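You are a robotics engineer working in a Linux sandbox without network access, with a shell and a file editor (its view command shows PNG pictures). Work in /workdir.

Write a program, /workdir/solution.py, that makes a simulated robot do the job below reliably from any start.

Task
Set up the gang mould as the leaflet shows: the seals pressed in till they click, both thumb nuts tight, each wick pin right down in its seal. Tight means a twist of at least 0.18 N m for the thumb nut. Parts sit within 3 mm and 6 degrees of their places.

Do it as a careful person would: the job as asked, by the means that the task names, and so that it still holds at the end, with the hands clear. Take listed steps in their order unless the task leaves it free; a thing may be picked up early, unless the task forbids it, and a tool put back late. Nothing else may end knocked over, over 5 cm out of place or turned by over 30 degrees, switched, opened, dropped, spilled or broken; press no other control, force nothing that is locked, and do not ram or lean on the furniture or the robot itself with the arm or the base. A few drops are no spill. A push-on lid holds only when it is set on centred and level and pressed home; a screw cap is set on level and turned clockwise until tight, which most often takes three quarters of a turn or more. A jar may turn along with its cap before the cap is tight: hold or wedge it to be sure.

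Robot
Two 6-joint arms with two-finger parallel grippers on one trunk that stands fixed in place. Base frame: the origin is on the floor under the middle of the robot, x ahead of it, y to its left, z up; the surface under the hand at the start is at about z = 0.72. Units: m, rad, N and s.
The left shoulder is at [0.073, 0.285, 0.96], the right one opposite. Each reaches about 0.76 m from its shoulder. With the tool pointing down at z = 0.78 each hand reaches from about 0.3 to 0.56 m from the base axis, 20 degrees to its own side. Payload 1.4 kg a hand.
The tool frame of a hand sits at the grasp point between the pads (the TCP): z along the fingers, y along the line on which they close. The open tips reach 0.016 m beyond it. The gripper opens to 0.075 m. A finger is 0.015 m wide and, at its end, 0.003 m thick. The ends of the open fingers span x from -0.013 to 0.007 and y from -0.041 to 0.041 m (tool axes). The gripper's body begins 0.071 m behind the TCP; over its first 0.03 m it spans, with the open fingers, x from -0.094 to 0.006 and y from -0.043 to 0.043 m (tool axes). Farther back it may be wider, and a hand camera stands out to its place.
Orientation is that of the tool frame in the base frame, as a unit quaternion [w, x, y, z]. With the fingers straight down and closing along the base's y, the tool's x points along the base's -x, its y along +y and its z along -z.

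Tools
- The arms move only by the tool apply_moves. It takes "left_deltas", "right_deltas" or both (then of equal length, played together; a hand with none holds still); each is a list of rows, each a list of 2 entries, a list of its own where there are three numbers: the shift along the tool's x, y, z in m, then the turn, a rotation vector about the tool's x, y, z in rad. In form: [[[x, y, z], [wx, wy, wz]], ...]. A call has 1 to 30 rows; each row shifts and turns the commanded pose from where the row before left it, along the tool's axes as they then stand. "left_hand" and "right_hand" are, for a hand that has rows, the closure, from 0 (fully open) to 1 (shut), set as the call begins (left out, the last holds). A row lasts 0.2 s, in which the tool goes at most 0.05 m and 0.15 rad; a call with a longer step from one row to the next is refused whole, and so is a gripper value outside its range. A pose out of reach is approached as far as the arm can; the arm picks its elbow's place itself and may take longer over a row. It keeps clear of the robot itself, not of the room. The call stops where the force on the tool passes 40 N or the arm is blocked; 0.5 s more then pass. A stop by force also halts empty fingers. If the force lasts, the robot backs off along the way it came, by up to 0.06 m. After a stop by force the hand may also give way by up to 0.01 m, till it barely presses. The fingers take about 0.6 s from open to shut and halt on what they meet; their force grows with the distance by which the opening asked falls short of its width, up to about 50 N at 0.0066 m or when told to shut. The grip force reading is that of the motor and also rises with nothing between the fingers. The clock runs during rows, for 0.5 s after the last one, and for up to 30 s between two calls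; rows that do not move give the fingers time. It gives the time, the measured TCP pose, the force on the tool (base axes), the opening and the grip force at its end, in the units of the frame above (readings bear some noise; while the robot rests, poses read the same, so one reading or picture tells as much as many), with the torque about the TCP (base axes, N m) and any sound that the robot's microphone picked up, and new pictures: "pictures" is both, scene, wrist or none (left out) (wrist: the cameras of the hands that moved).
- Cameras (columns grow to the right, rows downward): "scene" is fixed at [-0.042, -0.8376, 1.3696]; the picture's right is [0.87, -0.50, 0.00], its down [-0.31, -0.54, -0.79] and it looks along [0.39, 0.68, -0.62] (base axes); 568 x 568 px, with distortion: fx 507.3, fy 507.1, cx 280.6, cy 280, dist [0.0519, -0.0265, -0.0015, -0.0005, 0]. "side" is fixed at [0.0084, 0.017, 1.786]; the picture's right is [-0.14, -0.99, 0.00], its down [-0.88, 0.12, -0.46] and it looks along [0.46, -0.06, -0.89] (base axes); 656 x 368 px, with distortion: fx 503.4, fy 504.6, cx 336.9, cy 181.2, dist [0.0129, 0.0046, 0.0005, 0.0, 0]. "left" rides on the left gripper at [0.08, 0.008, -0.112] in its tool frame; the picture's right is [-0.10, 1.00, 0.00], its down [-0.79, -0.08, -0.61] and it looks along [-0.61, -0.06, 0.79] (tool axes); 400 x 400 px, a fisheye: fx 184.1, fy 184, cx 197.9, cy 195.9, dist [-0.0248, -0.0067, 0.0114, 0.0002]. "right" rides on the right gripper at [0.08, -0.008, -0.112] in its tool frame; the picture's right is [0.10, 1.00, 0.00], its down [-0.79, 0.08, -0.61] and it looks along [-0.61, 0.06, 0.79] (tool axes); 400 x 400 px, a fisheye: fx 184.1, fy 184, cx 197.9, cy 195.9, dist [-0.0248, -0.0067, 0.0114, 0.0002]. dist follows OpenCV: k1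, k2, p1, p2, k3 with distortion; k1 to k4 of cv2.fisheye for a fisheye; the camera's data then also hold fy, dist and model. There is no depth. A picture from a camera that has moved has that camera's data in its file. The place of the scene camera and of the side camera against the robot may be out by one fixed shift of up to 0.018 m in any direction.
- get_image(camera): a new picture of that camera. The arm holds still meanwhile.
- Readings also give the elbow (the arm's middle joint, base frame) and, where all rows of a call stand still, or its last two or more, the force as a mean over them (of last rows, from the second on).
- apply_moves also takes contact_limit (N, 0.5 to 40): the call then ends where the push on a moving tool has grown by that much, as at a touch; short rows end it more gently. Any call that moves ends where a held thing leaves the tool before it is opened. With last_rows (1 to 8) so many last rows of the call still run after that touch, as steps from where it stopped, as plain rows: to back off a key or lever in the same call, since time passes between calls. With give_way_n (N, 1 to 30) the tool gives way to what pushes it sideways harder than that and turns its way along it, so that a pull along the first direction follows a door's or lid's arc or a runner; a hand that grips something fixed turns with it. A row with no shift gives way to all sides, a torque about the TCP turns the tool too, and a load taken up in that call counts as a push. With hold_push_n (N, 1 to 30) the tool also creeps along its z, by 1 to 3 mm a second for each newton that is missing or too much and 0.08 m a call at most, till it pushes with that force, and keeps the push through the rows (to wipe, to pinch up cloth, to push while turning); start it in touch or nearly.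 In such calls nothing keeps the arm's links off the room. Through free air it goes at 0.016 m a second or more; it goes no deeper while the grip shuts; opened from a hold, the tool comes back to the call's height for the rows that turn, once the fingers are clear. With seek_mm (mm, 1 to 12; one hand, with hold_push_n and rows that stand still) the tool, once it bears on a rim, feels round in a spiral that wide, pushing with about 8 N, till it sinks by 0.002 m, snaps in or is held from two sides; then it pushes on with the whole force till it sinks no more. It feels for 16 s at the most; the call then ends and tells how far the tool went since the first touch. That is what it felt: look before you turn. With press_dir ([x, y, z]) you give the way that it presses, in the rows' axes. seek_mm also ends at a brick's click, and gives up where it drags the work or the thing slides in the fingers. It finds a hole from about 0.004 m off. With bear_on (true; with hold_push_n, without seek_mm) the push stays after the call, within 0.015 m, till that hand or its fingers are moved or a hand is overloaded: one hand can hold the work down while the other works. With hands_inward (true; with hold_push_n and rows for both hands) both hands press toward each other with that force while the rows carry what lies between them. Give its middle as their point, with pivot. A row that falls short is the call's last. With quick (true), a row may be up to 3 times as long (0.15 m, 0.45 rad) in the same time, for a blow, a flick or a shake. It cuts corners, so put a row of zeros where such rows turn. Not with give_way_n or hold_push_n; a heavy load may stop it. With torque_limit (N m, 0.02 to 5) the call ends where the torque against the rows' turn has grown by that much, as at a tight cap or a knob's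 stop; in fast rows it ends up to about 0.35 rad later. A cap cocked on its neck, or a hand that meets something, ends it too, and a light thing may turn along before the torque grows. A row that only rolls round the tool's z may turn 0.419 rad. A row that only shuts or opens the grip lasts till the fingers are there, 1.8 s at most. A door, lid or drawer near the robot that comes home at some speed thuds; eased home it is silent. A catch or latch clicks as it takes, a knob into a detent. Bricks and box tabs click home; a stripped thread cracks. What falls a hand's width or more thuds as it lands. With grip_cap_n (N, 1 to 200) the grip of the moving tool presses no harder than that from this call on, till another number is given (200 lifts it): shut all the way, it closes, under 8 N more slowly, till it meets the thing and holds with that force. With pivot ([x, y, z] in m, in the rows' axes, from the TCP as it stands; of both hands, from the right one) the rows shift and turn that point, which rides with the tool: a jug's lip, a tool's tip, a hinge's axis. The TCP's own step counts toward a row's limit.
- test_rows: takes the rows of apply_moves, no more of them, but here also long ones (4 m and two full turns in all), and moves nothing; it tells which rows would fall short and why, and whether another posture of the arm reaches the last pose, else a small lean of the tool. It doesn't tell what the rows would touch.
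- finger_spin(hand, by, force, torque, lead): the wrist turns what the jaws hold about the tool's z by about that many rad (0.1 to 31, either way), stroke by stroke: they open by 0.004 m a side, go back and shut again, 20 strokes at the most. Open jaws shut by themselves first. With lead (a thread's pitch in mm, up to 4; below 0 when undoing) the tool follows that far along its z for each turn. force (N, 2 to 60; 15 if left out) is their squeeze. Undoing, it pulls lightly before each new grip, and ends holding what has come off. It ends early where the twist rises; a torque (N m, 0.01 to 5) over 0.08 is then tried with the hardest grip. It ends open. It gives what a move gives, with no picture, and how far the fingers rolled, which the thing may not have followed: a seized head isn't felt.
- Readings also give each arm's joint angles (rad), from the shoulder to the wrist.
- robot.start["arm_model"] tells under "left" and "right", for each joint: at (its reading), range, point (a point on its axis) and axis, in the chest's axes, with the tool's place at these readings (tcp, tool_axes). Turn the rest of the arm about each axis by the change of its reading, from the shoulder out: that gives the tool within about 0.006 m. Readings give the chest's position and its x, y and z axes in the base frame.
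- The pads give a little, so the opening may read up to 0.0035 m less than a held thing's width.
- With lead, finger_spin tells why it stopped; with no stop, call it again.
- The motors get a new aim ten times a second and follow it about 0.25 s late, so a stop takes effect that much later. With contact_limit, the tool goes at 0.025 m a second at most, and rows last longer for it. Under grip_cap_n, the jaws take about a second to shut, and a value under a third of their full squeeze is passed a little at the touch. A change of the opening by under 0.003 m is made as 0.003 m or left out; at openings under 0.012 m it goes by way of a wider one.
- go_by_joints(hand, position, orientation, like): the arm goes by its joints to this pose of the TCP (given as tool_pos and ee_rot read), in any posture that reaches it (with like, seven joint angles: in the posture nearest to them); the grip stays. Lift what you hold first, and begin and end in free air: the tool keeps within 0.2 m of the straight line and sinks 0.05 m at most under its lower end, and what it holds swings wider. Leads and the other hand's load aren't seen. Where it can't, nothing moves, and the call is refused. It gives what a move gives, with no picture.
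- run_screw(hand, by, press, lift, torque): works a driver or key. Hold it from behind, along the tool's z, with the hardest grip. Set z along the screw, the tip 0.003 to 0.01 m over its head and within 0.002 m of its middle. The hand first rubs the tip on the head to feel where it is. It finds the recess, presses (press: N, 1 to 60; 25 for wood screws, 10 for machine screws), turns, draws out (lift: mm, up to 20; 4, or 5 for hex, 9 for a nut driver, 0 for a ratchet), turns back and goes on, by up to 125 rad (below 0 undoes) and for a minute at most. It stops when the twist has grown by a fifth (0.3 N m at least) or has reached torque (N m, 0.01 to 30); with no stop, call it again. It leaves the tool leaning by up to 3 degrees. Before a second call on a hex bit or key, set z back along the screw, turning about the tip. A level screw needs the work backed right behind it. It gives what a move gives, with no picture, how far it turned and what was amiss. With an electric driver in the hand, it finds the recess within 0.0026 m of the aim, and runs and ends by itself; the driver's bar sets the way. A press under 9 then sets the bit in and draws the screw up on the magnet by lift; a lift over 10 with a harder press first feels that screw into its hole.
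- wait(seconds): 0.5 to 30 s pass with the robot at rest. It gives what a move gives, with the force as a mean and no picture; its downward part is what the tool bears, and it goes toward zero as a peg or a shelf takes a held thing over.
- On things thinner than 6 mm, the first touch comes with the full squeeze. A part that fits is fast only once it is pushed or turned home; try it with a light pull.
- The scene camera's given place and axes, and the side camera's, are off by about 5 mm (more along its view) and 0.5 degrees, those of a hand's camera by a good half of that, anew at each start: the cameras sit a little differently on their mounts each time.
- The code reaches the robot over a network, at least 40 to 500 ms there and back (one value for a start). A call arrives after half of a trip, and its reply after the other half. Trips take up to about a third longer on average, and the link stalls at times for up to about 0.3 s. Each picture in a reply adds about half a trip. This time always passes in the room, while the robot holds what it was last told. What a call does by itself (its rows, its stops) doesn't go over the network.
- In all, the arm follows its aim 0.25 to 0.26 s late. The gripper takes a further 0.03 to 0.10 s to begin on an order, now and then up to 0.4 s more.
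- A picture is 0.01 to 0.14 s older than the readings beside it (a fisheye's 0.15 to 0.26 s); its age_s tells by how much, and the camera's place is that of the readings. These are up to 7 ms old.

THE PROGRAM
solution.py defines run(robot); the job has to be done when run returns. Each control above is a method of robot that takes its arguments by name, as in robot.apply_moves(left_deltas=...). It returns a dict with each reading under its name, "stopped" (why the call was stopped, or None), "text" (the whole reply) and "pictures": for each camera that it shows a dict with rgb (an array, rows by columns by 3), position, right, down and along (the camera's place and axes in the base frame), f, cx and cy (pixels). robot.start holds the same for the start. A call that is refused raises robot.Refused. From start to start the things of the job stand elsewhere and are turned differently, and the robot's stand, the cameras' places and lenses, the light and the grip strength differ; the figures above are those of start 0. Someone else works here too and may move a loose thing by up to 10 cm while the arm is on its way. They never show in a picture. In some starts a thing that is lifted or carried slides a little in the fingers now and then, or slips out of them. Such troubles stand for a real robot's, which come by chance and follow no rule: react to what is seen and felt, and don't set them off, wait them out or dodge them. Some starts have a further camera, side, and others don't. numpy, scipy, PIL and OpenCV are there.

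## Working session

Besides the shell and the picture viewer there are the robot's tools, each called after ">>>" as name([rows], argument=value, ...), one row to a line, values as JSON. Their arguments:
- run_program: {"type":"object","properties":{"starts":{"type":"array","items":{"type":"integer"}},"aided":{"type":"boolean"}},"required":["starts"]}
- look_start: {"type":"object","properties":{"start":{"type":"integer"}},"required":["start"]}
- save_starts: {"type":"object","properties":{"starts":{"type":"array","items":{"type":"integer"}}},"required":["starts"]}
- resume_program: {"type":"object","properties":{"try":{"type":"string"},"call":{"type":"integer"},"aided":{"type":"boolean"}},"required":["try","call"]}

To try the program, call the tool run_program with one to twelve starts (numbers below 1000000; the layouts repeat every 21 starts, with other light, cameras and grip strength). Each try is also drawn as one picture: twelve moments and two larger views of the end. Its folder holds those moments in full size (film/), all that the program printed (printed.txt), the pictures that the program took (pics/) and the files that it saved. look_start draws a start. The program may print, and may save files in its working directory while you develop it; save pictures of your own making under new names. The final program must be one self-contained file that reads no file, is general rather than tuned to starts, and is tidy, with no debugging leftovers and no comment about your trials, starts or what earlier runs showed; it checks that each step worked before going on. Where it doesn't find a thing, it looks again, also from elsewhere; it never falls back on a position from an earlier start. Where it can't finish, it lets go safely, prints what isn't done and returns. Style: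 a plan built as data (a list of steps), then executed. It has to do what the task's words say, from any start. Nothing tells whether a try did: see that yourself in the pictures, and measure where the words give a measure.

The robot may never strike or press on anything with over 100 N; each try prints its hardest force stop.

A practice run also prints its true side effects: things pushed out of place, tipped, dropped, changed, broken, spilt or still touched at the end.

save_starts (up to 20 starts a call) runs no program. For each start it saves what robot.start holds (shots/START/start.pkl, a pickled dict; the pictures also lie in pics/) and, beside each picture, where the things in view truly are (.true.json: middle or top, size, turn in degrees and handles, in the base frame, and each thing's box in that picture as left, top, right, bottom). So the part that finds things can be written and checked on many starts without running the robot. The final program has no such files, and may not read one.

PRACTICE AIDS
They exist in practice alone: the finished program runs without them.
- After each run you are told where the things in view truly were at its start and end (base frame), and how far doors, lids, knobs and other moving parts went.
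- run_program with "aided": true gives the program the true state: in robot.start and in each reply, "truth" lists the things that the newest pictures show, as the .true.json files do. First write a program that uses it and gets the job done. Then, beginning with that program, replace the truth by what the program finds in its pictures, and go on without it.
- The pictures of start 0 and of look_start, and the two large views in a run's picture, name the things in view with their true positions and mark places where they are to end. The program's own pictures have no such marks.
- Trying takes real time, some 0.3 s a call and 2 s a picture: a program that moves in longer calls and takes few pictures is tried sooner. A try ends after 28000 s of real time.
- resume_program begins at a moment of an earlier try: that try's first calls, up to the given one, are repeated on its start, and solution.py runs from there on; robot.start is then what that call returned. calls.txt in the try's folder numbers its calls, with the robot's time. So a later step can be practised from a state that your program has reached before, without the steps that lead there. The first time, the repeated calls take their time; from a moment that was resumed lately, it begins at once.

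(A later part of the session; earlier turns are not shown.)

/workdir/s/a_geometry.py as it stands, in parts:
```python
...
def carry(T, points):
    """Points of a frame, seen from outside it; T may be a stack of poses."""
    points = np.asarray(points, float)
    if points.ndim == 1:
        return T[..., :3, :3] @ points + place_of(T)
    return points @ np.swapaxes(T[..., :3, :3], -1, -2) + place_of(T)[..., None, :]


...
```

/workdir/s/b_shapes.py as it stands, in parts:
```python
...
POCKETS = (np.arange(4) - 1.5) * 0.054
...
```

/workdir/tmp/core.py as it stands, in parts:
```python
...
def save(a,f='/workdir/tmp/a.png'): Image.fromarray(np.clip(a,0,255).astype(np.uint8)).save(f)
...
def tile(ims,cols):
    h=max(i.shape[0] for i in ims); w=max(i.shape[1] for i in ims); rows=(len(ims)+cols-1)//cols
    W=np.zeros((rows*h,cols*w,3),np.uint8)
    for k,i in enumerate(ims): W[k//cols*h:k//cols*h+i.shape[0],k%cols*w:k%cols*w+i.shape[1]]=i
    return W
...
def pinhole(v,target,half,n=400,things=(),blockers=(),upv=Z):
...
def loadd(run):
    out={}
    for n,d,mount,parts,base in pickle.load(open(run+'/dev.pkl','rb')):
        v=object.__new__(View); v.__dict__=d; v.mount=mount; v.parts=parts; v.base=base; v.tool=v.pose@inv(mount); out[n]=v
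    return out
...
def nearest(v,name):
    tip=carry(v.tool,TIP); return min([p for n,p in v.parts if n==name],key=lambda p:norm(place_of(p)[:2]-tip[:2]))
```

```bash
cd /workdir && cat s/d_arm.py s/e_finding.py s/f_paths.py
```

```text
# ---------------------------------------------------------------- one arm

STILL = [[0, 0, 0], [0, 0, 0]]
FULL_OPENING = 0.075
BULK = hand_balls(FULL_OPENING)[-17:]
SHAKE = 0.012 * (-0.7) ** np.arange(6)[:, None] * np.array([1, 1, -1, 1, 1, 1])
ERROR_MEAN = np.array([0] * 6 + [0.026, 0, 0.09] + [0, 0, -0.003] + [0, 0, -0.003, 0, 0, 0])
ERROR_SPREAD = np.array([0.06, 0.02, 0.02] + [0.06] * 3 + [0.015, 0.015, 0.04] + [0.03, 0.03, 0.005]
                        + [0.001, 0.001, 0.002] + [0.005] * 3)


class Arm:
    """Moves one arm, and keeps a model of where its hand truly is for given readings.

    `errors` holds the joints' offsets (6), their sag under the hand's weight (3), a shift of the whole
    arm (3) and of the hand on its wrist (6).
    """

    def __init__(self, robot, side):
        self.robot, self.side = robot, side
        self.reading = robot.start
        self.aim = self.command = self.q
        self.closure = 0.0
        self.mount = CAMERA_MOUNT[side]
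        self.errors = ERROR_MEAN
        self.sightings = []
        self.nearby = np.eye(4)
        self.part = self.hold = None
        self.weight = 0.0

    @property
    def q(self):
        w, x, y, z = self.reading[self.side + "_ee_rot"]
        T = shift(self.reading[self.side + "_tool_pos"])
        T[:3, :3] = Rotation.from_quat([x, y, z, w]).as_matrix()
        return inverse(self.side, T)

    @property
    def opening(self):
        return self.reading[self.side + "_gripper_width"]

    def joint_errors(self, q, errors):
        weight = -levers(self.side, q, carry(forward(self.side, q), [-0.044, 0, -0.12]))[..., 2, :]
        return errors[:6] + weight * np.r_[0, errors[6:9], 0, 0]

    def modelled_tool(self, q, errors):
        return shift(errors[9:12]) @ forward(self.side, q + self.joint_errors(q, errors)) @ rigid(errors[12:])

    def tool(self, q=None):
        """The true pose of the tool."""
        return self.nearby @ self.modelled_tool(self.q if q is None else q, self.errors)

    def camera(self, q=None):
        return self.tool(q) @ self.mount

    def joints_for(self, tool):
        """The readings at which the tool truly has these poses."""
        q = inverse(self.side, inv(self.nearby @ shift(self.errors[9:12])) @ tool @ inv(rigid(self.errors[12:])))
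        return q - self.joint_errors(q, self.errors)

    def room(self, q):
        """How far a posture is from the joints' limits and from the robot's trunk; negative if impossible."""
        room = np.array(joint_room(q))
        able = room > -0.1
        centres = carry(forward(self.side, q[able]), BULK[:, :3])
        room[able] = np.minimum(room[able], 0.02 + 8 * (TRUNK.distance(centres) - BULK[:, 3]).min(-1))
        return room

    def calibrate_mount(self, views):
        """Finds the camera's place on the hand from the outline of the fingers."""
        for view in views:
            view.pose = self.mount
        match = fit(views, [(finger_shape(views[0].opening), np.eye(4))], spread(0.003, 0.003, 0.005, 0.005),
                    (8, 6, 4, 3, 2, 1.5, 1, 1), frame=self.mount)
        self.mount = self.mount @ inv(match.pose) @ self.mount
        for view in views:
            view.pose = self.camera(view.q)
            view.mask_hand(self.mount)

    def calibrate(self):
        """Fits `errors` to the camera poses that were measured in pictures."""
        q, measured, noise = (np.array(column) for column in zip(*self.sightings))
        play = np.diag(np.square([0.002, 0.0015, 0.0015, 0.003, 0.002, 0.002]))
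        for _ in range(5):
            back = inv(self.modelled_tool(q, self.errors) @ self.mount)
            misfit = six_of(back @ measured)
            slope = np.stack([six_of(back @ self.modelled_tool(q, self.errors + 1e-5 * step) @ self.mount) / 1e-5
                              for step in np.eye(18)], -1)
            weight = inv(2 * noise + slope[..., :6] @ play @ np.swapaxes(slope[..., :6], 1, 2))
            size = np.einsum("ni,nij,nj->n", misfit, weight, misfit)
            weight /= (1 + size / max(12, 2 * np.median(size)))[:, None, None] ** 2
            pull = np.swapaxes(slope, 1, 2) @ weight
            self.errors = self.errors + np.linalg.solve(
                (pull @ slope).sum(0) + np.diag(ERROR_SPREAD ** -2),
                np.einsum("nij,nj->i", pull, misfit) - (self.errors - ERROR_MEAN) / ERROR_SPREAD ** 2)

    def send(self, rows, **options):
        options.update({self.side + "_deltas": rows, self.side + "_hand": self.closure})
        self.reading = self.robot.apply_moves(**options)
        return self.reading

    def play(self, aims, rest=0, **options):
        """Gives the motors one aim per row, raised by what the load would pull it down."""
        commands = self.pressing(np.vstack([aims] + [aims[-1]] * rest), TIP, self.weight * Z)
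        poses = forward(self.side, np.vstack([self.command, commands]))
        rows = six_of(inv(poses[:-1]) @ poses[1:]).reshape(-1, 2, 3).tolist()
        for first in range(0, len(rows), 30):
            reply = self.send(rows[first:first + 30], **options)
            halted = reply["stopped"] or next((key for key in reply if "as far as" in key), None)
            if halted:
                self.aim = self.command = self.q
                raise Trouble(f"the {self.side} arm stopped: {halted}")
        self.aim, self.command = np.array(aims[-1]), commands[-1]

    def glide(self, path, speed=0.2, rest=0):
        """Follows a path of joint angles from the present aim, with a soft start and stop."""
        path = np.vstack([self.aim, path])
        poses = forward(self.side, path)
        steps = six_of(inv(poses[:-1]) @ poses[1:])
        rows = np.r_[0, np.cumsum(np.maximum(norm(steps[:, :3]), 0.33 * norm(steps[:, 3:])) / (0.2 * speed) + 1e-9)]
        count = int(np.ceil(rows[-1])) + (2 if rows[-1] > 2 else 0)
        pace = np.minimum(np.minimum(np.arange(1, count + 1), np.arange(count, 0, -1)), 3)
        marks = np.cumsum(pace) / pace.sum() * rows[-1]
        self.play(np.stack([np.interp(marks, rows, joint) for joint in path.T], 1), rest)

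    def anchor(self, q):
        """Goes to these joints by an absolute command, after which the aim is known exactly."""
        T = forward(self.side, q)
        x, y, z, w = Rotation.from_matrix(T[:3, :3]).as_quat().tolist()
        self.reading = self.robot.go_by_joints(hand=self.side, position=place_of(T).tolist(), orientation=[w, x, y, z])
        self.aim = self.command = np.array(q)

    def slide(self, tool, speed=0.08):
        """Takes the tool on a straight line to a true pose."""
        path = self.joints_for(line(self.tool(), tool))
        if (self.room(path) < -0.07).any():
            raise Trouble(f"the {self.side} hand cannot reach")
        self.glide(path + np.linspace(1, 0, len(path) + 1)[1:, None] * (self.aim - self.q), speed)

    def settle(self, tool, point, tolerance=0.6 * MM, tries=4):
        """Shakes the friction out of the joints till a point of the tool rests where that pose puts it."""
        goal = self.joints_for(tool)
        for attempt in range(tries):
            miss = carry(self.tool(), point) - carry(tool, point)
            note('   settle', attempt, mm(miss))  #D
            if norm(miss * [1, 1, 0.5]) < tolerance:
                break
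            aim = self.aim + 0.7 * (goal - self.q) if attempt else self.aim
            self.play(np.vstack([aim + SHAKE, aim]))

    def pressing(self, q, point, force):
        """The aim at which the arm, held at joints q, presses with that force at a point of the tool."""
        lever = levers(self.side, q, carry(forward(self.side, q), point))[..., :3, :]
        return q + (np.asarray(force)[..., None] * lever).sum(-2) / JOINT_STIFFNESS

    def press(self, q, point, force):
        """Presses down with that force, as straight as the soft joints allow."""
        lever = levers(self.side, q, carry(forward(self.side, q), point))[:3]
        stiffest = np.linalg.solve(lever / JOINT_STIFFNESS @ lever.T, Z)
        for share in np.linspace(0, 1, 6):
            aim = self.pressing(q, point, -force * (share * stiffest / stiffest[2] + (1 - share) * Z))
            lag = six_of(inv(forward(self.side, q)) @ forward(self.side, aim))
            if norm(lag[:3]) < 0.088 and norm(lag[3:]) < 0.22:
                break
        note('   press', force, f2(share), mm(norm(lag[:3])), mm(norm(lag[3:])), f2(stiffest / stiffest[2]))  #D
        self.glide([aim], 0.1)

    def wiggle(self, q, point, down, sideways):
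        """Presses down lightly while a sideways push goes round and round."""
        angles = np.arange(14) * 2 * np.pi / 5
        push = sideways * np.sin(np.linspace(0.3, np.pi, len(angles)))
        self.play(self.pressing(q, point, np.c_[push * np.cos(angles), push * np.sin(angles), 0 * push - down]))

    def grip(self, force):
        self.closure = 1.0
        self.send([STILL] * 3, grip_cap_n=force)

    def open_to(self, opening):
        self.closure = float(np.clip(1 - opening / FULL_OPENING, 0, 1))

    def snap(self):
        picture = self.send([STILL], pictures="wrist")["pictures"][self.side]
        return View(picture, self.side, self.q, self.opening)


# ---------------------------------------------------------------- finding things

CELL = 2 * MM
GRID = np.stack(np.meshgrid(np.arange(0.15, 0.85, CELL), np.arange(-0.68, 0.62, CELL), indexing="ij"), -1)


def top_view(view, z):
    """The picture laid onto a level plane, and which of its cells the picture shows."""
    pixels = view.project(np.concatenate([GRID, np.full(GRID.shape[:2] + (1,), z)], -1))
    return view.sample(pixels), view.shows(pixels)


def find_plate(views):
    """A first pose of the plate on its rest: the blue strip that most views agree on."""
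    votes, seen = np.zeros(GRID.shape[:2], np.float32), np.ones(GRID.shape[:2], np.float32)
    for view in views:
        colours, shown = top_view(view, PLATE_REST + 0.008)
        votes += shown & (colours @ BLUISH > 15)
        seen += shown
    best = (0, None)
    for yaw in np.arange(-40, 41, 2) * DEG:
        offsets = np.stack(np.meshgrid(*[np.arange(-90, 91) * CELL] * 2, indexing="ij"), -1)
        local = offsets @ turn(2, yaw)[:2, :2]
        strip = np.exp(-(local[..., 0] / 0.03) ** 2) * (abs(local[..., 1]) < 0.165)
        score = cv2.filter2D(votes / seen, -1, strip / strip.sum(), borderType=cv2.BORDER_CONSTANT)
        if score.max() > best[0]:
            best = score.max(), standing(*GRID.reshape(-1, 2)[score.argmax()], PLATE_REST, yaw)
    if best[0] < 0.1:
        raise Trouble("the plate is not in view")
    return best[1]


def find_base(views, plate):
    """The grey strip that lies beside the plate."""
    trials = plate @ standing(*np.array(list(product(np.arange(-0.1, 0.28, 0.005), np.arange(-0.1, 0.11, 0.02),
                                                     [TABLE - PLATE_REST], np.arange(-12, 13, 4) * DEG))).T)
    trials = trials[abs(carry(inv(plate), place_of(trials))[:, 0]) > 0.06]
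    pose = trials[contrast(views, BASE, trials, 5 * MM, 40).argmax()]
    trials = pose @ standing(*np.array(list(product(np.arange(-4, 5, 2) * MM, np.arange(-60, 61, 3) * MM, [0],
                                                    np.arange(-3, 4) * DEG))).T)
    pose = trials[contrast(views, BASE, trials).argmax()]
    match = fit(views, [(BASE, pose)], spread(0.005, 1e-5, 1e-5, 0.02), (3, 2, 1.5, 1, 1))
    if match.support < 0.3:
        raise Trouble("the base is not in view")
    return match.pose


def aim_roughly(view, shape, pose):
    """Turns a view's camera so that the shape lands on its image."""
    for reach, step, width in ((8, 1.0, 5 * MM), (1, 0.5, 3 * MM)):
        angles = np.arange(-reach, reach + 0.1, step) * DEG
        turns = rigid([[0, 0, 0, a, b, 0] for a, b in product(angles, angles)])
        best = contrast([view], shape, view.pose @ turns @ inv(view.pose) @ pose, width).argmax()
        view.pose = view.pose @ inv(turns[best])


def sight(view, landmarks, slack, scales, blockers=()):
    """Corrects a view's camera pose by the landmarks in it; `slack` is how far it may be out (m, rad)."""
    match = fit([view], landmarks, spread(slack[0], slack[0], slack[1], slack[1]), scales, view.pose, blockers)
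    if match.support < 0.4 or match.count * match.support < 40:
        return None
    view.pose = view.pose @ inv(match.pose) @ view.pose
    return match


def calibrate(arm, views, landmarks, rough):
    """Calibrates an arm by views of landmarks, and gives the views their true poses."""
    arm.sightings = []
    for view in views:
        view.pose = arm.camera(view.q)
        if rough:
            aim_roughly(view, *landmarks[0])
        match = sight(view, landmarks, (0.01, 0.04), (6, 5, 4, 3, 2, 1.5, 1) if rough else (3, 2, 1.5, 1, 1))
        if match:
            arm.sightings.append((view.q, view.pose, match.covariance))
    if len(arm.sightings) < 3:
        raise Trouble(f"the {arm.side} camera does not show the mould well enough")
    arm.calibrate()
    for view in views:
        view.pose = arm.camera(view.q)
        sight(view, landmarks, (0.001, 0.002), (2, 1.5, 1), ())


def find_leaflet(views, base):
    """The white card that leans behind the base."""
    pose = base
    for xs, ys, yaws, reach in ((np.arange(50, 240, 8), np.arange(-150, 151, 15), np.arange(-15, 16, 3), 8 * MM),
                                (np.arange(-8, 9, 2), np.arange(-15, 16, 3), np.arange(-2, 3), 3 * MM)):
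        trials = pose @ standing(*np.array(list(product(xs * MM, ys * MM, [0], yaws * DEG))).T)
        pose = trials[contrast(views, LEAFLET, trials @ LEAFLET_LEAN, reach, 40).argmax()]
    return pose @ LEAFLET_LEAN


def redness(r, g, b):
    return (r - g - 0.45) / 0.3


def greenness(r, g, b):
    return (g - np.maximum(r, b) - 0.02) / 0.1


def brassiness(r, g, b):
    return (g - b - 0.3) / 0.6


def darkness(r, g, b):
    return 5.0 - np.maximum(np.maximum(r, g), b)


def ring_mean(image, radii):
    cells = int(radii[1] / CELL) + 1
    distance = norm(np.stack(np.meshgrid(*[np.arange(-cells, cells + 1) * CELL] * 2), -1))
    ring = ((distance >= radii[0]) & (distance < radii[1])).astype(np.float32)
    return cv2.filter2D(image.astype(np.float32), -1, ring / ring.sum(), borderType=cv2.BORDER_CONSTANT)


def spot_map(views, colour, z, inner, outer):
    """For each cell, how clearly the views show a round spot of a colour at that height."""
    total, weight = 0, 0.15
    for view in views:
        picture, shown = top_view(view, z)
        marked = np.clip(colour(*np.moveaxis(np.log(np.maximum(picture, 0) + 8), -1, 0)), 0, 1) * shown
        seen_in, seen_out = ring_mean(shown, inner), ring_mean(shown, outer)
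        trust = (seen_in > 0.8) * (seen_out > 0.6) / (1 + (norm(GRID - view.eye[:2]) / (view.eye[2] - z)) ** 2)
        spot = ring_mean(marked, inner) / (seen_in + 1e-6) - 1.3 * ring_mean(marked, outer) / (seen_out + 1e-6)
        total, weight = total + trust * spot, weight + trust
    return total / weight


def best_spots(scores, count, floor):
    scores, spots = scores.copy(), []
    while len(spots) < count and scores.max() > floor:
        spots.append(GRID.reshape(-1, 2)[scores.argmax()])
        scores[norm(GRID - spots[-1]) < 0.033] = 0
    return spots


def find_rack(scores):
    """The place where four pin heads stand in a row."""
    best = (0, None)
    for yaw in np.arange(-30, 31) * DEG:
        holes = carry(turn(2, yaw), RACK_HOLES[:, None] * Y)[:, :2] / CELL
        row = np.min([cv2.warpAffine(scores, np.array([[1, 0, -j], [0, 1, -i]]), scores.shape[::-1]) for i, j in holes], 0)
        if row.max() > best[0]:
            best = row.max(), standing(*GRID.reshape(-1, 2)[row.argmax()], TABLE, yaw)
    if best[0] < 0.2:
        raise Trouble("the pins are not in view")
    return best[1]


# ---------------------------------------------------------------- keeping clear of things


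def load_balls(shape, in_hand):
    """Balls that fill a held thing, in the tool's frame."""
    balls = []
    for _, y, hx, hy, radius, z0, z1 in shape.solids:
        size = min(max(radius, hx), max((z1 - z0) / 2, 0.004))
        ring = [(np.cos(a), np.sin(a)) for a in np.arange(8) * np.pi / 4] if radius > size else [(0, 0)]
        spots = [(u * (radius - size), y + v * (radius - size)) for u, v in ring] if radius else \
            product((size - hx, hx - size), np.linspace(size - hy, hy - size, 20))
        heights = np.linspace(z0 + size, z1 - size, int((z1 - z0) / max(size, 0.01) + 0.7) or 1)
        balls += [[*carry(in_hand, [*spot, z]), size] for spot in spots for z in heights]
    return np.array(balls)


def clearance(tools, balls, things):
    """The least gap between balls that ride on each tool pose and the table or the (shape, pose) pairs."""
    centres = carry(np.nan_to_num(tools), balls[:, :3])
    gaps = np.minimum((centres[..., 2] - TABLE - balls[:, 3]).min(-1) + 0.004, 0.05)
    for shape, pose in things:
        local = carry(inv(pose), centres)
        reach = abs(shape.solids[:, :2]) + shape.solids[:, 2:4] + shape.solids[:, 4:5]
        near = (abs(local[..., :2]) < reach.max(0) + balls[:, 3:] + 0.05).all(-1)
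        gap = np.full(near.shape, 0.05)
        gap[near] = shape.distance(local[near])
        gaps = np.minimum(gaps, np.where(near, gap - balls[:, 3], 0.05).min(-1))
    return gaps


def line(start, end, count=12):
    """Tool poses on the straight way between two poses."""
    part = np.linspace(0, 1, count + 1)[1:, None]
    poses = start @ rigid(part * six_of(inv(start) @ end) * [0, 0, 0, 1, 1, 1])
    poses[:, :3, 3] = place_of(start) + part * (place_of(end) - place_of(start))
    return poses


def find_way(arm, goal, balls, things):
    """Joint angles of a short way from the arm's aim to the goal that keeps clear of the things."""
    def gaps(path):
        return clearance(arm.tool(path), balls, things)

    def leg(a, b):
        length = norm(place_of(forward(arm.side, a) - forward(arm.side, b))) + 0.15 * abs(a - b).max()
        return np.linspace(a, b, int(length / 0.008) + 2), length

    def clear(path):
        ends = [max(gap, 0.0) * 0.7 - 0.002 * (gap < 0.002) + 0.25 * norm(place_of(forward(arm.side, path) - pose))
                for gap, pose in zip(end_gaps, end_poses)]
        return ((gaps(path) >= np.minimum(np.minimum(*ends), 0.015) + min(end_gaps.min(), 0)).all()
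                and arm.room(path).min() >= min(0.01, arm.room(path[[0, -1]]).min()))

    def exits(q):
        """Stops near one end of the way that the arm can get to directly."""
        pose = forward(arm.side, q)
        inward = (SHOULDER[arm.side] - place_of(pose)) * [1, 1, 0]
        found = []
        for up, back in product((0, 0.025, 0.05, 0.08, 0.12, 0.17), (0, 0.1, 0.25, 0.4)):
            stop = inverse(arm.side, shift(up * Z + back * inward) @ pose)
            if arm.room(stop) < 0.02:
                stop = inverse(arm.side, shift(back * inward) @ pose) - [0, 2 * up, 0, 0, 0, 0]
            if arm.room(stop) > 0.01 or up == back == 0:
                path, length = leg(q, stop if up or back else q)
                if not (up or back) or clear(path):
                    found.append((path, length))
        return found

    end_poses = forward(arm.side, np.array([arm.aim, goal]))
    end_gaps = gaps(np.array([arm.aim, goal]))
    middle, _ = leg(arm.aim, goal)
    if clear(middle):
        return middle
    ways = [(first, *leg(first[-1], last[-1]), last, a + b) for (first, a), (last, b) in product(exits(arm.aim), exits(goal))]
    for first, middle, _, last, _ in sorted(ways, key=lambda way: way[2] + way[4]):
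        if clear(middle[::4]) and clear(middle):
            return np.vstack([first, middle, last[::-1]])
    raise Trouble(f"there is no free way for the {arm.side} hand")
```

```bash
cd /workdir && cat s/g_bench.py s/h_handling.py s/y_dev.py
```

```text
# ---------------------------------------------------------------- the bench and what stands on it


BACK_OFF = 0.04
HAND = Shape([block(0.1, 0.05, -0.25, 0.02)])
PITCHES = np.arange(-25, 66, 5) * DEG
YAWS = np.arange(-140, 141, 10) * DEG


def grips(height, yaws=(0,), places=(0,)):
    """Poses in the tool's frame of a part that is gripped at that height, for each lean of the hand."""
    return inv([shift([0, y, height]) @ leaning(yaw, pitch) @ shift(-TIP)
                for yaw, y, pitch in product(yaws, places, PITCHES)])


@dataclass(eq=False)
class Kind:
    """A kind of part: how it is found, gripped and seated."""
    name: str
    shape: Shape
    spot: tuple  # colour, height, and the radii of the spot and of its surround
    holds: np.ndarray
    width: float  # across the fingers
    squeeze: float
    seat: float  # height of its foot in the mould
    entry: float  # length of the straight way down into its seat
    exit: float = 0.012  # length of the straight way up from where it waits
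    weight: float = 0.1
    yaws: tuple = tuple(YAWS)  # turns about its axis that leave it the same
    squashes: tuple = (1.0,)  # shares of its width that may be left in the grip


@dataclass(eq=False)
class Part:
    kind: Kind
    pose: np.ndarray
    seated: bool = False

    @property
    def body(self):
        return self.kind.shape, self.pose


SEALS = Kind("seal", SEAL, (redness, 0.013, (0, 0.014), (0.024, 0.034)), grips(0.015), 0.031, 16, 0.012, 0.004,
             squashes=(1.0, 0.95, 0.9, 0.85))
TUBES = Kind("tube", TUBE, (darkness, 0.104, (0, 0.013), (0.018, 0.026)), grips(0.085), 0.038, 200, 0.02, 0.0105,
             weight=1.3)
PLATES = Kind("plate", PLATE, (), grips(0.002, (-90 * DEG, 90 * DEG), (-0.027, 0, 0.027)), 0.056, 200, 0.096, 0.0375,
              weight=2.7, yaws=(0.0,))
NUTS = Kind("nut", NUT, (brassiness, 0.015, (0.004, 0.013), (0.021, 0.03)), grips(0.012), 0.029, 25, 0.104, 0.0295,
            weight=0.7)
CAPS = Kind("cap", CAP, (greenness, 0.013, (0.01, 0.022), (0.03, 0.04)), grips(0.0075), 0.046, 20, 0.114, 0.01)
PINS = Kind("pin", PIN, (darkness, 0.141, (0, 0.006), (0.012, 0.02)), grips(0.1335), 0.012, 30, 0.015, 0.118, 0.045)

PARK = (0.27, 0.36, 0.98, 0, 0)  # x, y, z, yaw and pitch (degrees) of the left hand; the right is its mirror image
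LOOKOUTS = [(0.36, 0.32, 0.95, 0, -5), (0.48, 0.36, 0.96, 10, 20), (0.46, 0.26, 0.95, -45, 15),
            (0.42, 0.10, 0.94, -80, 10), (0.38, -0.04, 0.94, -45, 18), (0.33, 0.04, 0.94, -25, -3),
            (0.47, 0.07, 0.94, -10, 22), (0.40, 0.14, 0.95, 25, 10)]


def posture(arm, x, y, z, yaw, pitch):
    s = np.sign(SHOULDER[arm.side][1])
    return inverse(arm.side, shift([x, s * y, z]) @ leaning(s * yaw * DEG, pitch * DEG))


class Bench:
    """Both arms, and where everything is as far as the pictures tell."""

    def __init__(self, robot):
        self.robot = robot
        self.arms = [Arm(robot, side) for side in SHOULDER]
        self.base = self.leaflet = self.rack = self.rest = None
        self.parts = []

    def survey(self):
        """Calibrates both arms and finds everything on the table."""
        views = {}
        for arm in self.arms:
            arm.anchor(posture(arm, *PARK))
        for arm in self.arms:
            views[arm] = []
            for lookout in LOOKOUTS:
                arm.glide([posture(arm, *lookout)])
                views[arm].append(arm.snap())
            arm.glide([posture(arm, *PARK)])
            arm.calibrate_mount(views[arm])
        everything = sum(views.values(), [])
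        self.rest = find_plate(everything)
        for rough, arm in product((True, False), self.arms):
            calibrate(arm, views[arm], [(PLATE, self.rest)], rough)
        self.base = find_base(everything, self.rest)
        for arm in self.arms:
            calibrate(arm, views[arm], [(PLATE, self.rest), (BASE, self.base)], False)
        self.leaflet = find_leaflet(everything, self.base)
        self.rack = find_rack(self.spots(everything, PINS))
        self.parts = [Part(PLATES, self.rest)]
        self.parts += [Part(PINS, self.rack @ shift([0, y, 0.004])) for y in RACK_HOLES]
        for kind, count in ((SEALS, 4), (TUBES, 4), (NUTS, 2), (CAPS, 4)):
            self.parts += [Part(kind, standing(*xy)) for xy in best_spots(self.spots(everything, kind), count, 0.25)]
        for part in self.parts[1:]:
            match = fit(everything, [part.body], spread(0.003, 1e-5, 1e-5, 1e-5), (3, 2, 1.5, 1))
            note(part.kind.name, mm(place_of(part.pose)), mm(place_of(match.pose)), match.count, round(match.support, 2))  #D
            part.pose = match.pose

    def spots(self, views, kind):
        colour, height, inner, outer = kind.spot
        scores = spot_map(views, colour, TABLE + height, inner, outer).astype(np.float32)
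        local = carry(inv(self.base), np.concatenate([GRID, 0 * GRID[..., :1]], -1))
        return scores * ((abs(local[..., 0] - 0.035) < 0.29) & (abs(local[..., 1] - 0.02) < 0.6))

    def other(self, arm):
        return next(a for a in self.arms if a is not arm)

    def obstacles(self, but=None):
        return ([(BASE, self.base), (LEAFLET, self.leaflet), (RACK, self.rack)]
                + [part.body for part in self.parts if part is not but])

    def landmarks(self):
        return [(BASE, self.base)] + [part.body for part in self.parts
                                      if part.pose is self.rest or part.seated and part.kind in (PLATES, TUBES, CAPS)]

    def look(self, arm):
        """A picture whose camera pose is pinned to the mould, if enough of the mould shows."""
        view = arm.snap()
        view.mask_hand(arm.mount)
        arm.nearby = np.eye(4)
        view.pose = arm.camera()
        if arm.part:
            arm.part.pose = arm.tool() @ arm.hold
        before = view.pose  #D
        match = sight(view, self.landmarks(), (0.002, 0.006), (3, 2, 1.5, 1, 1), [part.body for part in self.parts])
        note('   look', len(LOG) - 1, match and (match.count, f2(match.support), mm(carry(view.pose @ inv(before), place_of(arm.tool())) - place_of(arm.tool()))))  #D
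        if match:
            arm.sightings.append((view.q, view.pose, match.covariance))
            arm.calibrate()
            arm.nearby = view.pose @ inv(arm.camera())
        DEV_VIEWS.append((len(LOG) - 1, view.__dict__, arm.mount, [(p.kind.name, p.pose) for p in self.parts], self.base))  #D
        return view

    def travel(self, arm, tool):
        """Takes the hand, and what it holds, by a free way to a pose."""
        arm.nearby = np.eye(4)
        balls = hand_balls(max(arm.opening, FULL_OPENING * (1 - arm.closure)))
        if arm.part:
            balls = np.vstack([balls, load_balls(arm.part.kind.shape, arm.hold)])
        things = self.obstacles(arm.part) + [(HAND, self.other(arm).tool())]
        arm.glide(find_way(arm, arm.joints_for(tool), balls, things))

    def park(self, arm):
        arm.nearby = np.eye(4)
        if abs(arm.aim - posture(arm, *PARK)).max() > 0.1:
            self.travel(arm, arm.tool(posture(arm, *PARK)))

    def rate(self, arm, part, holds, poses, rise, opening):
        """The cost of having a part at each of the poses, for each way of holding it; infinite if impossible."""
        tools = poses[None] @ inv(holds)[:, None]
        stops = np.stack([tools, shift(rise / 2 * Z) @ tools, shift(rise * Z) @ tools, tools @ shift(-BACK_OFF * Z)], 2)
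        q = arm.joints_for(stops)
        room = arm.room(q).min(-1)
        costs = np.full(room.shape, np.inf)
        able = room > 0.02
        if able.any():
            balls, things = hand_balls(opening), self.obstacles(part)
            fingers, bulk = (clearance(stops[able], b, things).min(-1) for b in np.split(balls, [-17]))
            pitch = np.arccos(-tools[able][:, 2, 2])
            costs[able] = np.where((fingers > 0) & (bulk > 0), 0, np.inf) + (
                np.exp(-fingers / 0.003) + 2 * np.exp(-bulk / 0.006) + 2 * np.exp(-room[able] / 0.08)
                + 1.5 * pitch ** 2 + 0.08 * q[able][:, 0, 5] ** 2)
        return costs


# ---------------------------------------------------------------- taking and placing

HOVER = 0.005
NUDGES = MM * np.array([[0, 0], [0, 0], [1.2, 0], [-1.2, 0], [0, 1.2], [0, -1.2], [1.5, 1.5], [-1.5, -1.5], [1.5, -1.5],
                        [-1.5, 1.5]])


@dataclass
class Move:
    """One way to carry a part: by which arm, in which hold, turned how at the start, and to which pose."""
    cost: float
    arm: Arm
    part: Part
    hold: np.ndarray
    yaw: float
    goal: np.ndarray
    final: bool


class Handler(Bench):
    """Takes parts up and brings them to their places."""

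    def choose(self, kind, seat):
        """The best move that brings a part of this kind to the seat, or to where the other hand can take it."""
        def taking(arm, part, pose):
            return self.rate(arm, part, kind.holds, pose @ turn(2, kind.yaws), kind.exit, kind.width + 0.016)

        def best(goal, costs, extra, final):
            moves = []
            for (arm, part), first in takes.items():
                total = first.min(1) + costs[arm].min(1)
                k = total.argmin()
                moves.append(Move(total[k] + extra, arm, part, kind.holds[k], kind.yaws[first[k].argmin()],
                                  goal @ turn(2, kind.yaws[costs[arm][k].argmin()]), final))
            return min(moves, key=lambda move: move.cost)

        free = [part for part in self.parts if part.kind is kind and not part.seated]
        if not free:
            raise Trouble(f"no {kind.name} is left")
        takes = {(arm, part): taking(arm, part, part.pose) for arm, part in product(self.arms, free)}
        seating = {arm: self.rate(arm, free[0], kind.holds, seat @ turn(2, kind.yaws), kind.entry + HOVER,
                                  kind.width + 0.005) for arm in self.arms}
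        move = best(seat, seating, 0, True)
        if move.cost > 2.2 and kind not in (PLATES, PINS):
            for spot in self.free_spots():
                resting = {arm: taking(arm, None, spot) for arm in self.arms}
                onward = min((resting[arm].min(1) + seating[arm].min(1)).min() for arm in self.arms)
                move = min(move, best(spot, resting, onward + 0.5, False), key=lambda move: move.cost)
        if move.cost == np.inf:
            raise Trouble(f"no hand can bring a {kind.name} to its place")
        return move

    def free_spots(self):
        """A few places on the table, within both hands' reach, with nothing near them."""
        cells = np.array(list(product(np.arange(0.28, 0.47, 0.015), np.arange(-0.3, 0.3, 0.015), [TABLE])))
        gaps = np.min([shape.distance(carry(inv(pose), cells + 0.01 * Z)) for shape, pose in self.obstacles()], 0)
        scores = np.minimum(gaps, 0.07) - 0.1 * abs(cells[:, 1]) - 0.1 * abs(cells[:, 0] - 0.36)
        scores[(gaps < 0.04) | (cells[:, 0] < self.base[0, 3] - 0.22)] = -1
        spots = []
        while len(spots) < 5 and scores.max() > -1:
            spots.append(cells[scores.argmax()])
            scores[norm(cells - spots[-1]) < 0.06] = -1
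        return [shift(spot) for spot in spots]

    def locate(self, part, view):
        """Measures a standing part in a close view."""
        others = [other.body for other in self.parts if other is not part]
        slack = spread(0.004, 0.001, 1e-5, 0.01 if part.kind is PLATES else 1e-5)
        match = fit([view], [part.body], slack, (6, 4, 3, 2, 1.5, 1), blockers=others)
        note('   locate', part.kind.name, match.count, f2(match.support), mm(place_of(match.pose) - place_of(part.pose)))  #D
        if match.support < 0.45:
            raise Trouble(f"the {part.kind.name} is not where it was")
        part.pose = match.pose

    def measure_hold(self, arm):
        """Measures how the part lies between the fingers."""
        view, part = self.look(arm), arm.part
        frame = arm.tool() @ shift(TIP)
        slack = np.diag(np.square([0.0015, 0.0005, 0.0015, 0.008, 0.025, 0.008]))
        others = [other.body for other in self.parts if other is not part]
        matches = [fit([view], [(part.kind.shape, arm.tool() @ np.diag([1, share, 1, 1]) @ arm.hold)], slack,
                       (4, 3, 2, 1.5, 1), frame, others) for share in part.kind.squashes]
        match = max(matches, key=lambda match: match.support)
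        note('   hold', match.count, f2([m.support for m in matches]), mm(six_of(inv(frame) @ match.pose)), mm(arm.opening))  #D
        if match.support < 0.45:
            raise Trouble(f"the {part.kind.name} is not seen in the hand")
        arm.hold = shift(TIP) @ inv(frame) @ match.pose @ shift(-TIP) @ arm.hold
        part.pose = arm.tool() @ arm.hold

    def pick(self, arm, part, hold, yaw):
        kind = part.kind

        def grasp():
            return part.pose @ turn(2, yaw) @ inv(hold)

        self.park(self.other(arm))
        arm.open_to(kind.width + 0.02)
        self.travel(arm, grasp() @ shift(-BACK_OFF * Z))
        for _ in range(2):
            self.locate(part, self.look(arm))
            arm.slide(grasp())
        arm.settle(grasp(), TIP, 1.2 * MM)
        arm.grip(kind.squeeze)
        note('   gripped', mm(arm.opening), arm.reading[arm.side + '_grasp_force'])  #D
        if abs(arm.opening - kind.width) > 0.006:
            raise Trouble(f"the fingers missed the {kind.name}")
        arm.part, arm.hold = part, hold @ shift(six_of(inv(arm.tool() @ hold) @ part.pose @ turn(2, yaw))[:3])
        arm.hold[1, 3], arm.weight = hold[1, 3], kind.weight
        arm.slide(shift(kind.exit * Z) @ arm.tool())
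        self.measure_hold(arm)

    def steer(self, arm, pose, tolerance=1.0 * MM):
        """Brings the held part to a pose in free air, by eye."""
        for _ in range(3):
            self.measure_hold(arm)
            miss = place_of(arm.part.pose) - place_of(pose)
            note('   steer', mm(miss), mm(arm.part.pose[:2, 2]))  #D
            if norm(miss * [1, 1, 0.3]) < tolerance:
                break
            arm.slide(pose @ inv(arm.hold))
            arm.settle(pose @ inv(arm.hold), place_of(arm.hold), 0.8 * tolerance, 3)

    def height(self, arm, pose):
        """How far the held part's foot is above a pose."""
        note('   at', mm(carry(arm.tool(), place_of(arm.hold)) - place_of(pose)), mm((arm.tool() @ arm.hold)[:2, 2]), arm.reading[arm.side + '_wrist_force'], mm(arm.opening))  #D
        return (arm.tool() @ arm.hold)[2, 3] - pose[2, 3]

    def enter(self, arm, mouth, bite):
        """Gets the held part's foot that far into the mouth of its seat."""
        self.travel(arm, shift(3 * HOVER * Z) @ mouth @ inv(arm.hold))
        for x, y in NUDGES:
            self.steer(arm, shift([x, y, HOVER]) @ mouth)
            tool = shift([x, y, -bite]) @ mouth @ inv(arm.hold)
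            arm.slide(tool, 0.03)
            self.height(arm, mouth)  #D
            arm.wiggle(arm.joints_for(tool), place_of(arm.hold), 2.0, 1.2)
            if self.height(arm, mouth) < -0.55 * bite:
                return
            arm.glide([arm.joints_for(shift([x, y, HOVER]) @ mouth @ inv(arm.hold))], 0.05)
        raise Trouble(f"the {arm.part.kind.name} does not go into its place")

    def let_go(self, arm, margin=0.008):
        part, arm.weight = arm.part, 0.0
        arm.glide([arm.q])
        part.pose = arm.tool() @ arm.hold
        arm.open_to(arm.opening + margin)
        arm.part = None
        arm.send([STILL] * 2)
        arm.slide(arm.tool() @ shift(-BACK_OFF * Z))

    def set_down(self, arm, goal):
        """Stands the held part on the table."""
        part = arm.part
        self.travel(arm, shift(0.012 * Z) @ goal @ inv(arm.hold))
        self.measure_hold(arm)
        arm.slide(goal @ inv(arm.hold), 0.04)
        arm.press(arm.joints_for(goal @ inv(arm.hold)), place_of(arm.hold), 1.5)
        self.let_go(arm, 0.016)
        part.pose = standing(*place_of(part.pose)[:2])

    def fetch(self, kind, seat):
        """Gets a part of this kind into a hand that can seat it; returns that arm and the pose to give the part."""
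        for _ in range(3):
            move = self.choose(kind, seat)
            note('move', kind.name, move.arm.side, f2([move.cost, np.arccos(-move.hold[2, 2]) / DEG, move.yaw / DEG, yaw_of(move.goal) / DEG]), mm(place_of(move.part.pose)), move.final or mm(place_of(move.goal)))  #D
            self.pick(move.arm, move.part, move.hold, move.yaw)
            if move.final:
                return move.arm, move.goal
            self.set_down(move.arm, move.goal)
        raise Trouble(f"no hand can bring a {kind.name} to its place")


# ---- development wrapper
import pickle, io, os, time, traceback
LOG = []; DEV_VIEWS = []
def note(*a):
    with open('notes.txt', 'a') as f: print(*a, file=f)
def f2(v): return np.round(np.asarray(v, float), 2).tolist()
def mm(v): return np.round(np.asarray(v) * 1000, 1).tolist()
class Recorder:
    def __init__(s, robot): s.r = robot; s.start = robot.start; s.Refused = robot.Refused; s.n = 0; s.clock = robot.start['clock']; LOG.append(('start', {}, dict(robot.start)))
    def __getattr__(s, name):
        f = getattr(s.r, name)
        def call(**kw):
            r = f(**kw); s.n += 1; s.clock = r.get('clock', s.clock); LOG.append((name, kw, dict(r)))
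            for line in r.get('text', '').split('\n'):
                if not line.startswith(('clock', 'stops so far', 'left_', 'right_', 'chest', 'left joints allow', 'right joints allow')) and line.strip(): note('   !', len(LOG) - 1, line[:260])
            return r
        return call
def _rebuild(name): return object.__new__(globals()[name])
class _P(pickle.Pickler):
    def persistent_id(s, o):
        if isinstance(o, Recorder): return ('robot',)
        if isinstance(o, type) and globals().get(o.__name__) is o and o.__module__ == Arm.__module__: return ('g', o.__name__)
        if o is _rebuild: return ('g', '_rebuild')
        if type(o).__name__ in ('Shape', 'Kind'):
            for k, v in globals().items():
                if v is o: return ('g', k)
    def reducer_override(s, o):
        if type(o).__module__ == Arm.__module__ and globals().get(type(o).__name__) is type(o): return _rebuild, (type(o).__name__,), o.__dict__
        return NotImplemented
def dump(o, f):
    with open(f, 'wb') as h: _P(h).dump(o)
def undump(f, robot=None):
    class U(pickle.Unpickler):
        def persistent_load(s, i): return robot if i[0] == 'robot' else globals()[i[1]]
    return U(open(f, 'rb')).load()
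def checkpoint(job, label):
    rec = job.robot; os.makedirs('ck', exist_ok=True)
    dump((rec.n, job), 'ck/%04d_%.2f_%s.pkl' % (rec.n, rec.clock, label.replace(' ', '-')))
    note('== ck', rec.n, 't', rec.clock, label)
def resumed(rec):
    if rec.start['clock'] == 0: return None
    import glob
    f = open('/workdir/ckpt/use.txt').read().split()
    f = min(f, key=lambda x: abs(float(os.path.basename(x).split('_')[1]) - rec.start['clock']))
    rec.n, job = undump(f, rec); note('resumed', f, rec.start['clock']); return job
def wrapped(main):
    def run(robot):
        rec = Recorder(robot); t = time.time()
        try: main(rec)
        except BaseException: note(traceback.format_exc()); print(traceback.format_exc()[-900:])
        finally: pickle.dump(LOG, open("log.pkl", "wb")); pickle.dump(DEV_VIEWS, open("dev.pkl", "wb")); note('real', round(time.time() - t), 'sim', rec.clock, 'calls', rec.n)
    return run
```

```bash
cd /workdir && grep -v 'settle\|^   look' runs/016_start9/notes.txt | cut -c1-260 | tail -22; cat tmp/core.py; grep -n '^   look\|^move\|== ck' runs/016_start9/notes.txt | sed -n 25,60p
```

```text
   locate cap 74 0.69 [2.2, -2.0, -1.6]
   gripped 44.5 16.4
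   hold 53 [0.51] [0.3, 0.1, 0.3, 2.1, 0.6, -1.2] 44.5
   hold 52 [0.5] [0.3, 0.0, -1.1, -0.7, -26.2, 0.4] 44.5
   steer [0.8, 2.1, 14.4] [-11.5, -26.3]
   hold 52 [0.62] [0.3, 0.0, -1.0, -0.4, -8.5, 0.2] 44.5
   steer [-2.5, 0.7, -2.1] [-6.8, -16.1]
   hold 51 [0.55] [0.3, 0.0, 0.1, -0.3, 14.7, 0.2] 44.5
   steer [-1.8, -2.0, -3.8] [12.4, 10.0]
   at [0.1, 2.2, -2.2] [-5.9, -8.0] [-0.1, 0.6, 1.8] 44.5
   at [-1.1, 0.7, -8.1] [8.6, -0.5] [-1.3, -0.7, 2.6] 44.5
   at [-1.1, 0.7, 1.9] [8.6, -0.5] [-1.3, -0.7, 2.6] 44.5
   press 5 0.0 24.9 76.4 [-0.37, -0.22, 1.0]
   at [-1.9, 1.1, 1.4] [10.9, -0.9] [-0.7, -1.5, 3.2] 44.5
   press 10 0.0 49.3 152.9 [-0.37, -0.22, 1.0]
   at [-2.1, 1.0, 0.7] [14.4, 0.8] [1.3, 0.3, 8.6] 44.5
   press 15 0.2 64.3 188.7 [-0.37, -0.22, 1.0]
   at [-2.2, 1.1, -0.3] [14.1, 1.2] [1.0, -1.1, 13.2] 44.5
[([0.473, -0.116, 0.847], 9), ([0.475, -0.063, 0.846], 0), ([0.477, 0.046, 0.846], 0), ([0.476, -0.009, 0.846], 0)]
  seen [-0.2, 1.7, 0.9, -23.0, -21.1, -0.0] 0.36
== ck 682 t 1341.3 cap
real 790 sim 1341.3 calls 682
import glob,pickle,sys,os,json,time
for _f in sorted(glob.glob('/workdir/s/[a-x]_*.py')): exec(compile(open(_f).read(),_f,'exec'))
from PIL import Image
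np.set_printoptions(precision=4,suppress=True,linewidth=200)
def save(a,f='/workdir/tmp/a.png'): Image.fromarray(np.clip(a,0,255).astype(np.uint8)).save(f)
def up(a,k): return cv2.resize(a,None,fx=k,fy=k,interpolation=cv2.INTER_CUBIC)
def tile(ims,cols):
    h=max(i.shape[0] for i in ims); w=max(i.shape[1] for i in ims); rows=(len(ims)+cols-1)//cols
    W=np.zeros((rows*h,cols*w,3),np.uint8)
    for k,i in enumerate(ims): W[k//cols*h:k//cols*h+i.shape[0],k%cols*w:k%cols*w+i.shape[1]]=i
    return W
def read_q(r,side):
    w,x,y,z=r[side+'_ee_rot']; T=shift(r[side+'_tool_pos']); T[:3,:3]=Rotation.from_quat([x,y,z,w]).as_matrix(); return inverse(side,T)
def views_of(run,skip=1):
    out=[];last={}
    for e in pickle.load(open(run+'/log.pkl','rb'))[:]:
        r=e[2]; last={**last,**r}
        if skip: skip-=1; continue
        for n,p in r.get('pictures',{}).items():
            if n in SHOULDER: out.append(View(p,n,read_q(last,n),last[n+'_gripper_width']))
    return out
def pinhole(v,target,half,n=400,things=(),blockers=(),upv=Z):
    "upright pinhole crop around a point, with model edges drawn"
    z=np.array(target,float)-v.eye; d=norm(z); z/=d; x=np.cross(z,upv); x/=norm(x); y=np.cross(z,x)
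    t=half/d*np.linspace(-1,1,n)
    im=np.clip(cv2.remap(v.rgb,v.project(v.eye+z+t[None,:,None]*x+t[:,None,None]*y).astype(np.float32),None,cv2.INTER_LANCZOS4),0,255)
    for shape,pose in things:
        P=visible_edges(v,shape,pose,blockers)[0]-v.eye
        for u in (np.c_[P@x,P@y]/(P@z)[:,None]/(half/d)+1)*(n-1)/2:
            if np.all(abs(u)<1e4): cv2.circle(im,(int(round(u[0]*16)),int(round(u[1]*16))),14,(0,255,255),-1,cv2.LINE_AA,4)
    return im
def loadv(run):
    D,plate,base=pickle.load(open(run+'/views.pkl','rb')); V=[]
    for d in D: v=object.__new__(View); v.__dict__=d; V.append(v)
    return V,plate,base
def truths(s):
    out={}
    for f in glob.glob('/workdir/shots/%d/pics/*.true.json'%(s%21)):
        T=json.load(open(f)); T=T['things'] if isinstance(T,dict) else T
        for t in T: out[(t['name'],tuple(t['centre']))]=t
    return list(out.values())
def gauge(s,plate):
    t=[t for t in truths(s) if t['name']=='clamp plate'][0]
    return plate@inv(standing(*t['centre'][:2],PLATE_REST,(t['yaw']+90)*DEG))
def loadd(run):
    out={}
    for n,d,mount,parts,base in pickle.load(open(run+'/dev.pkl','rb')):
        v=object.__new__(View); v.__dict__=d; v.mount=mount; v.parts=parts; v.base=base; v.tool=v.pose@inv(mount); out[n]=v
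    return out
SH=dict(seal=SEAL,tube=TUBE,nut=NUT,cap=CAP,pin=PIN,plate=PLATE)
def nearest(v,name):
    tip=carry(v.tool,TIP); return min([p for n,p in v.parts if n==name],key=lambda p:norm(place_of(p)[:2]-tip[:2]))
111:   look 106 (226, 0.77, [-0.8, -0.2, -1.7])
114:== ck 535 t 1061.7 cap
115:move pin right [1.37, 35.0, 0.0, 41.97] [565.7, -264.7, 724.0] True
116:   look 108 (192, 0.83, [1.6, 2.3, 2.7])
118:   look 110 (92, 0.89, [1.2, 1.9, 3.2])
125:   look 118 (93, 0.88, [0.7, 1.0, 2.9])
127:   look 120 (253, 0.7, [-0.7, -1.4, 0.0])
133:   look 125 (259, 0.7, [-1.6, 0.5, -0.3])
139:   look 130 (258, 0.71, [-2.2, 0.5, 0.1])
157:   look 146 (372, 0.72, [-1.3, 0.2, -1.2])
160:== ck 575 t 1138.3 pin
161:move pin right [1.03, 30.0, 0.0, 31.97] [567.3, -310.3, 724.0] True
162:   look 148 (131, 0.89, [1.1, 1.2, 2.5])
164:   look 150 (73, 0.97, [1.0, 1.4, 2.8])
170:   look 156 (79, 0.95, [1.0, 0.7, 2.5])
172:   look 158 (402, 0.66, [-0.5, -0.4, -0.6])
178:   look 163 (412, 0.68, [-0.3, -0.0, -0.9])
184:   look 168 (393, 0.65, [-0.6, 0.3, -0.5])
199:   look 181 (436, 0.58, [-0.1, 0.9, -0.1])
202:== ck 610 t 1205.4 pin
203:move pin right [0.71, 25.0, -10.0, 31.97] [570.0, -354.7, 724.0] True
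204:   look 183 None
206:   look 185 None
213:   look 192 None
215:   look 194 (395, 0.61, [-0.7, -0.5, 0.0])
221:   look 199 (400, 0.61, [-0.8, -0.1, -0.1])
227:   look 204 (398, 0.64, [-1.1, 1.1, 0.1])
242:   look 217 (430, 0.61, [-0.2, 0.6, 0.8])
245:== ck 646 t 1273.8 pin
246:move cap right [1.21, 30.0, -30.0, 51.97] [645.0, -350.4, 720.0] True
247:   look 219 None
249:   look 221 None
256:   look 228 None
258:   look 230 (339, 0.74, [0.8, -0.2, 1.2])
264:   look 235 (257, 0.75, [-0.2, 0.7, 0.4])
270:   look 240 (283, 0.76, [0.1, -0.6, -0.3])
```

```bash
cd /workdir && cat > tmp/p1.py <<'E'
exec(open('/workdir/tmp/core.py').read())
D=loadd('runs/016_start9'); print(sorted(D))
ims=[]
for n,y in ((130,POCKETS[3]),(146,POCKETS[3]),(168,POCKETS[2]),(181,POCKETS[2]),(204,POCKETS[1]),(217,POCKETS[1])):
    v=D[n]; t=carry(v.base,[0,y,.125])
    ims.append(pinhole(v,t,.045,420))
save(tile(ims,3))
E
python tmp/p1.py
```

```text
[18, 22, 24, 29, 31, 36, 45, 48, 50, 58, 60, 65, 74, 76, 78, 86, 88, 93, 97, 106, 108, 110, 118, 120, 125, 130, 146, 148, 150, 156, 158, 163, 168, 181, 183, 185, 192, 194, 199, 204, 217, 219, 221, 228, 230, 235, 240, 253]
```

View /workdir/tmp/a.png

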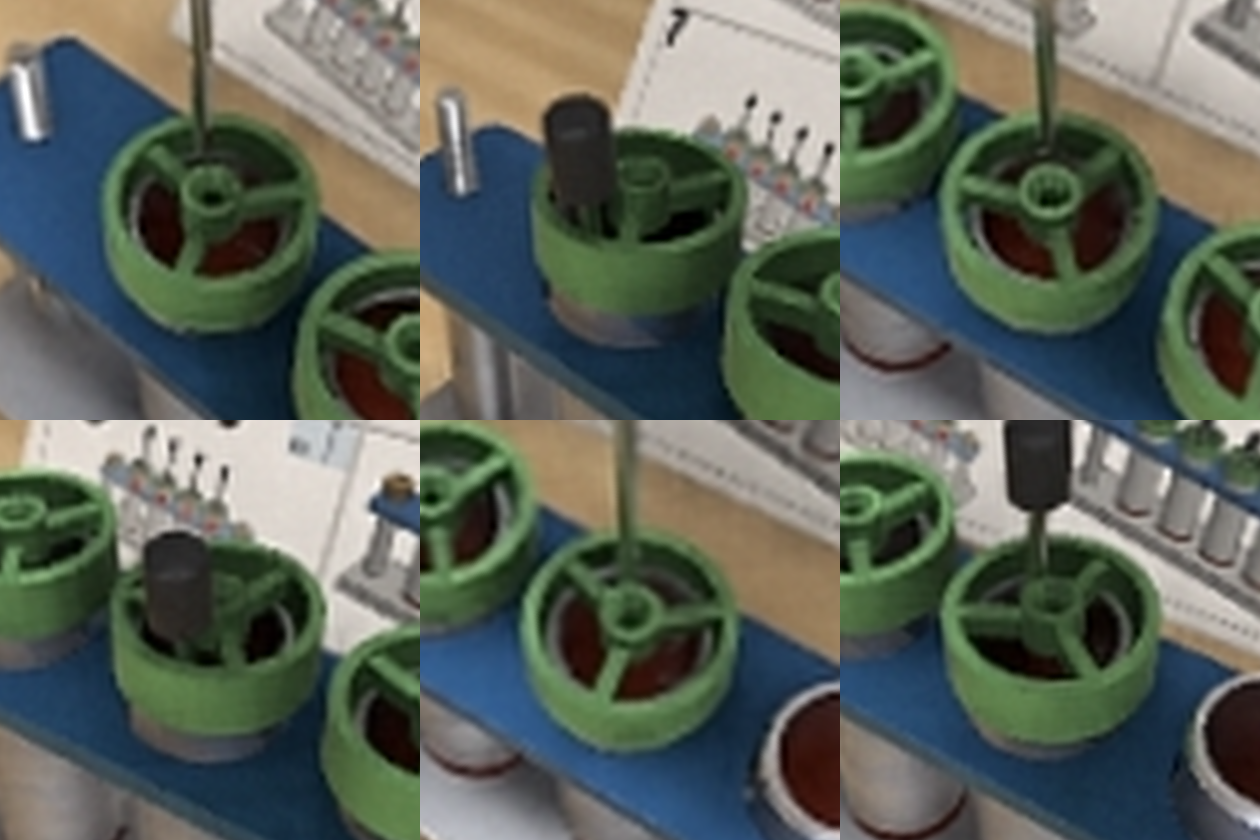

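```bash
cd /workdir && cat > tmp/p2.py <<'E'
exec(open('/workdir/tmp/core.py').read())
D=loadd('runs/016_start9')
ims=[]
for n in (24,29,50,58,78,86):
    v=D[n]; p=nearest(v,'cap')
    ims.append(pinhole(v,carry(p,[0,0,.01]),.03,420))
for n,y in ((106,POCKETS[1]),(240,POCKETS[0]),(253,POCKETS[0])):
    v=D[n]; t=carry(v.base,[0,y,.122])
    ims.append(pinhole(v,t,.035,420))
save(tile(ims,3))
E
python tmp/p2.py
```

```text
(no output)
```

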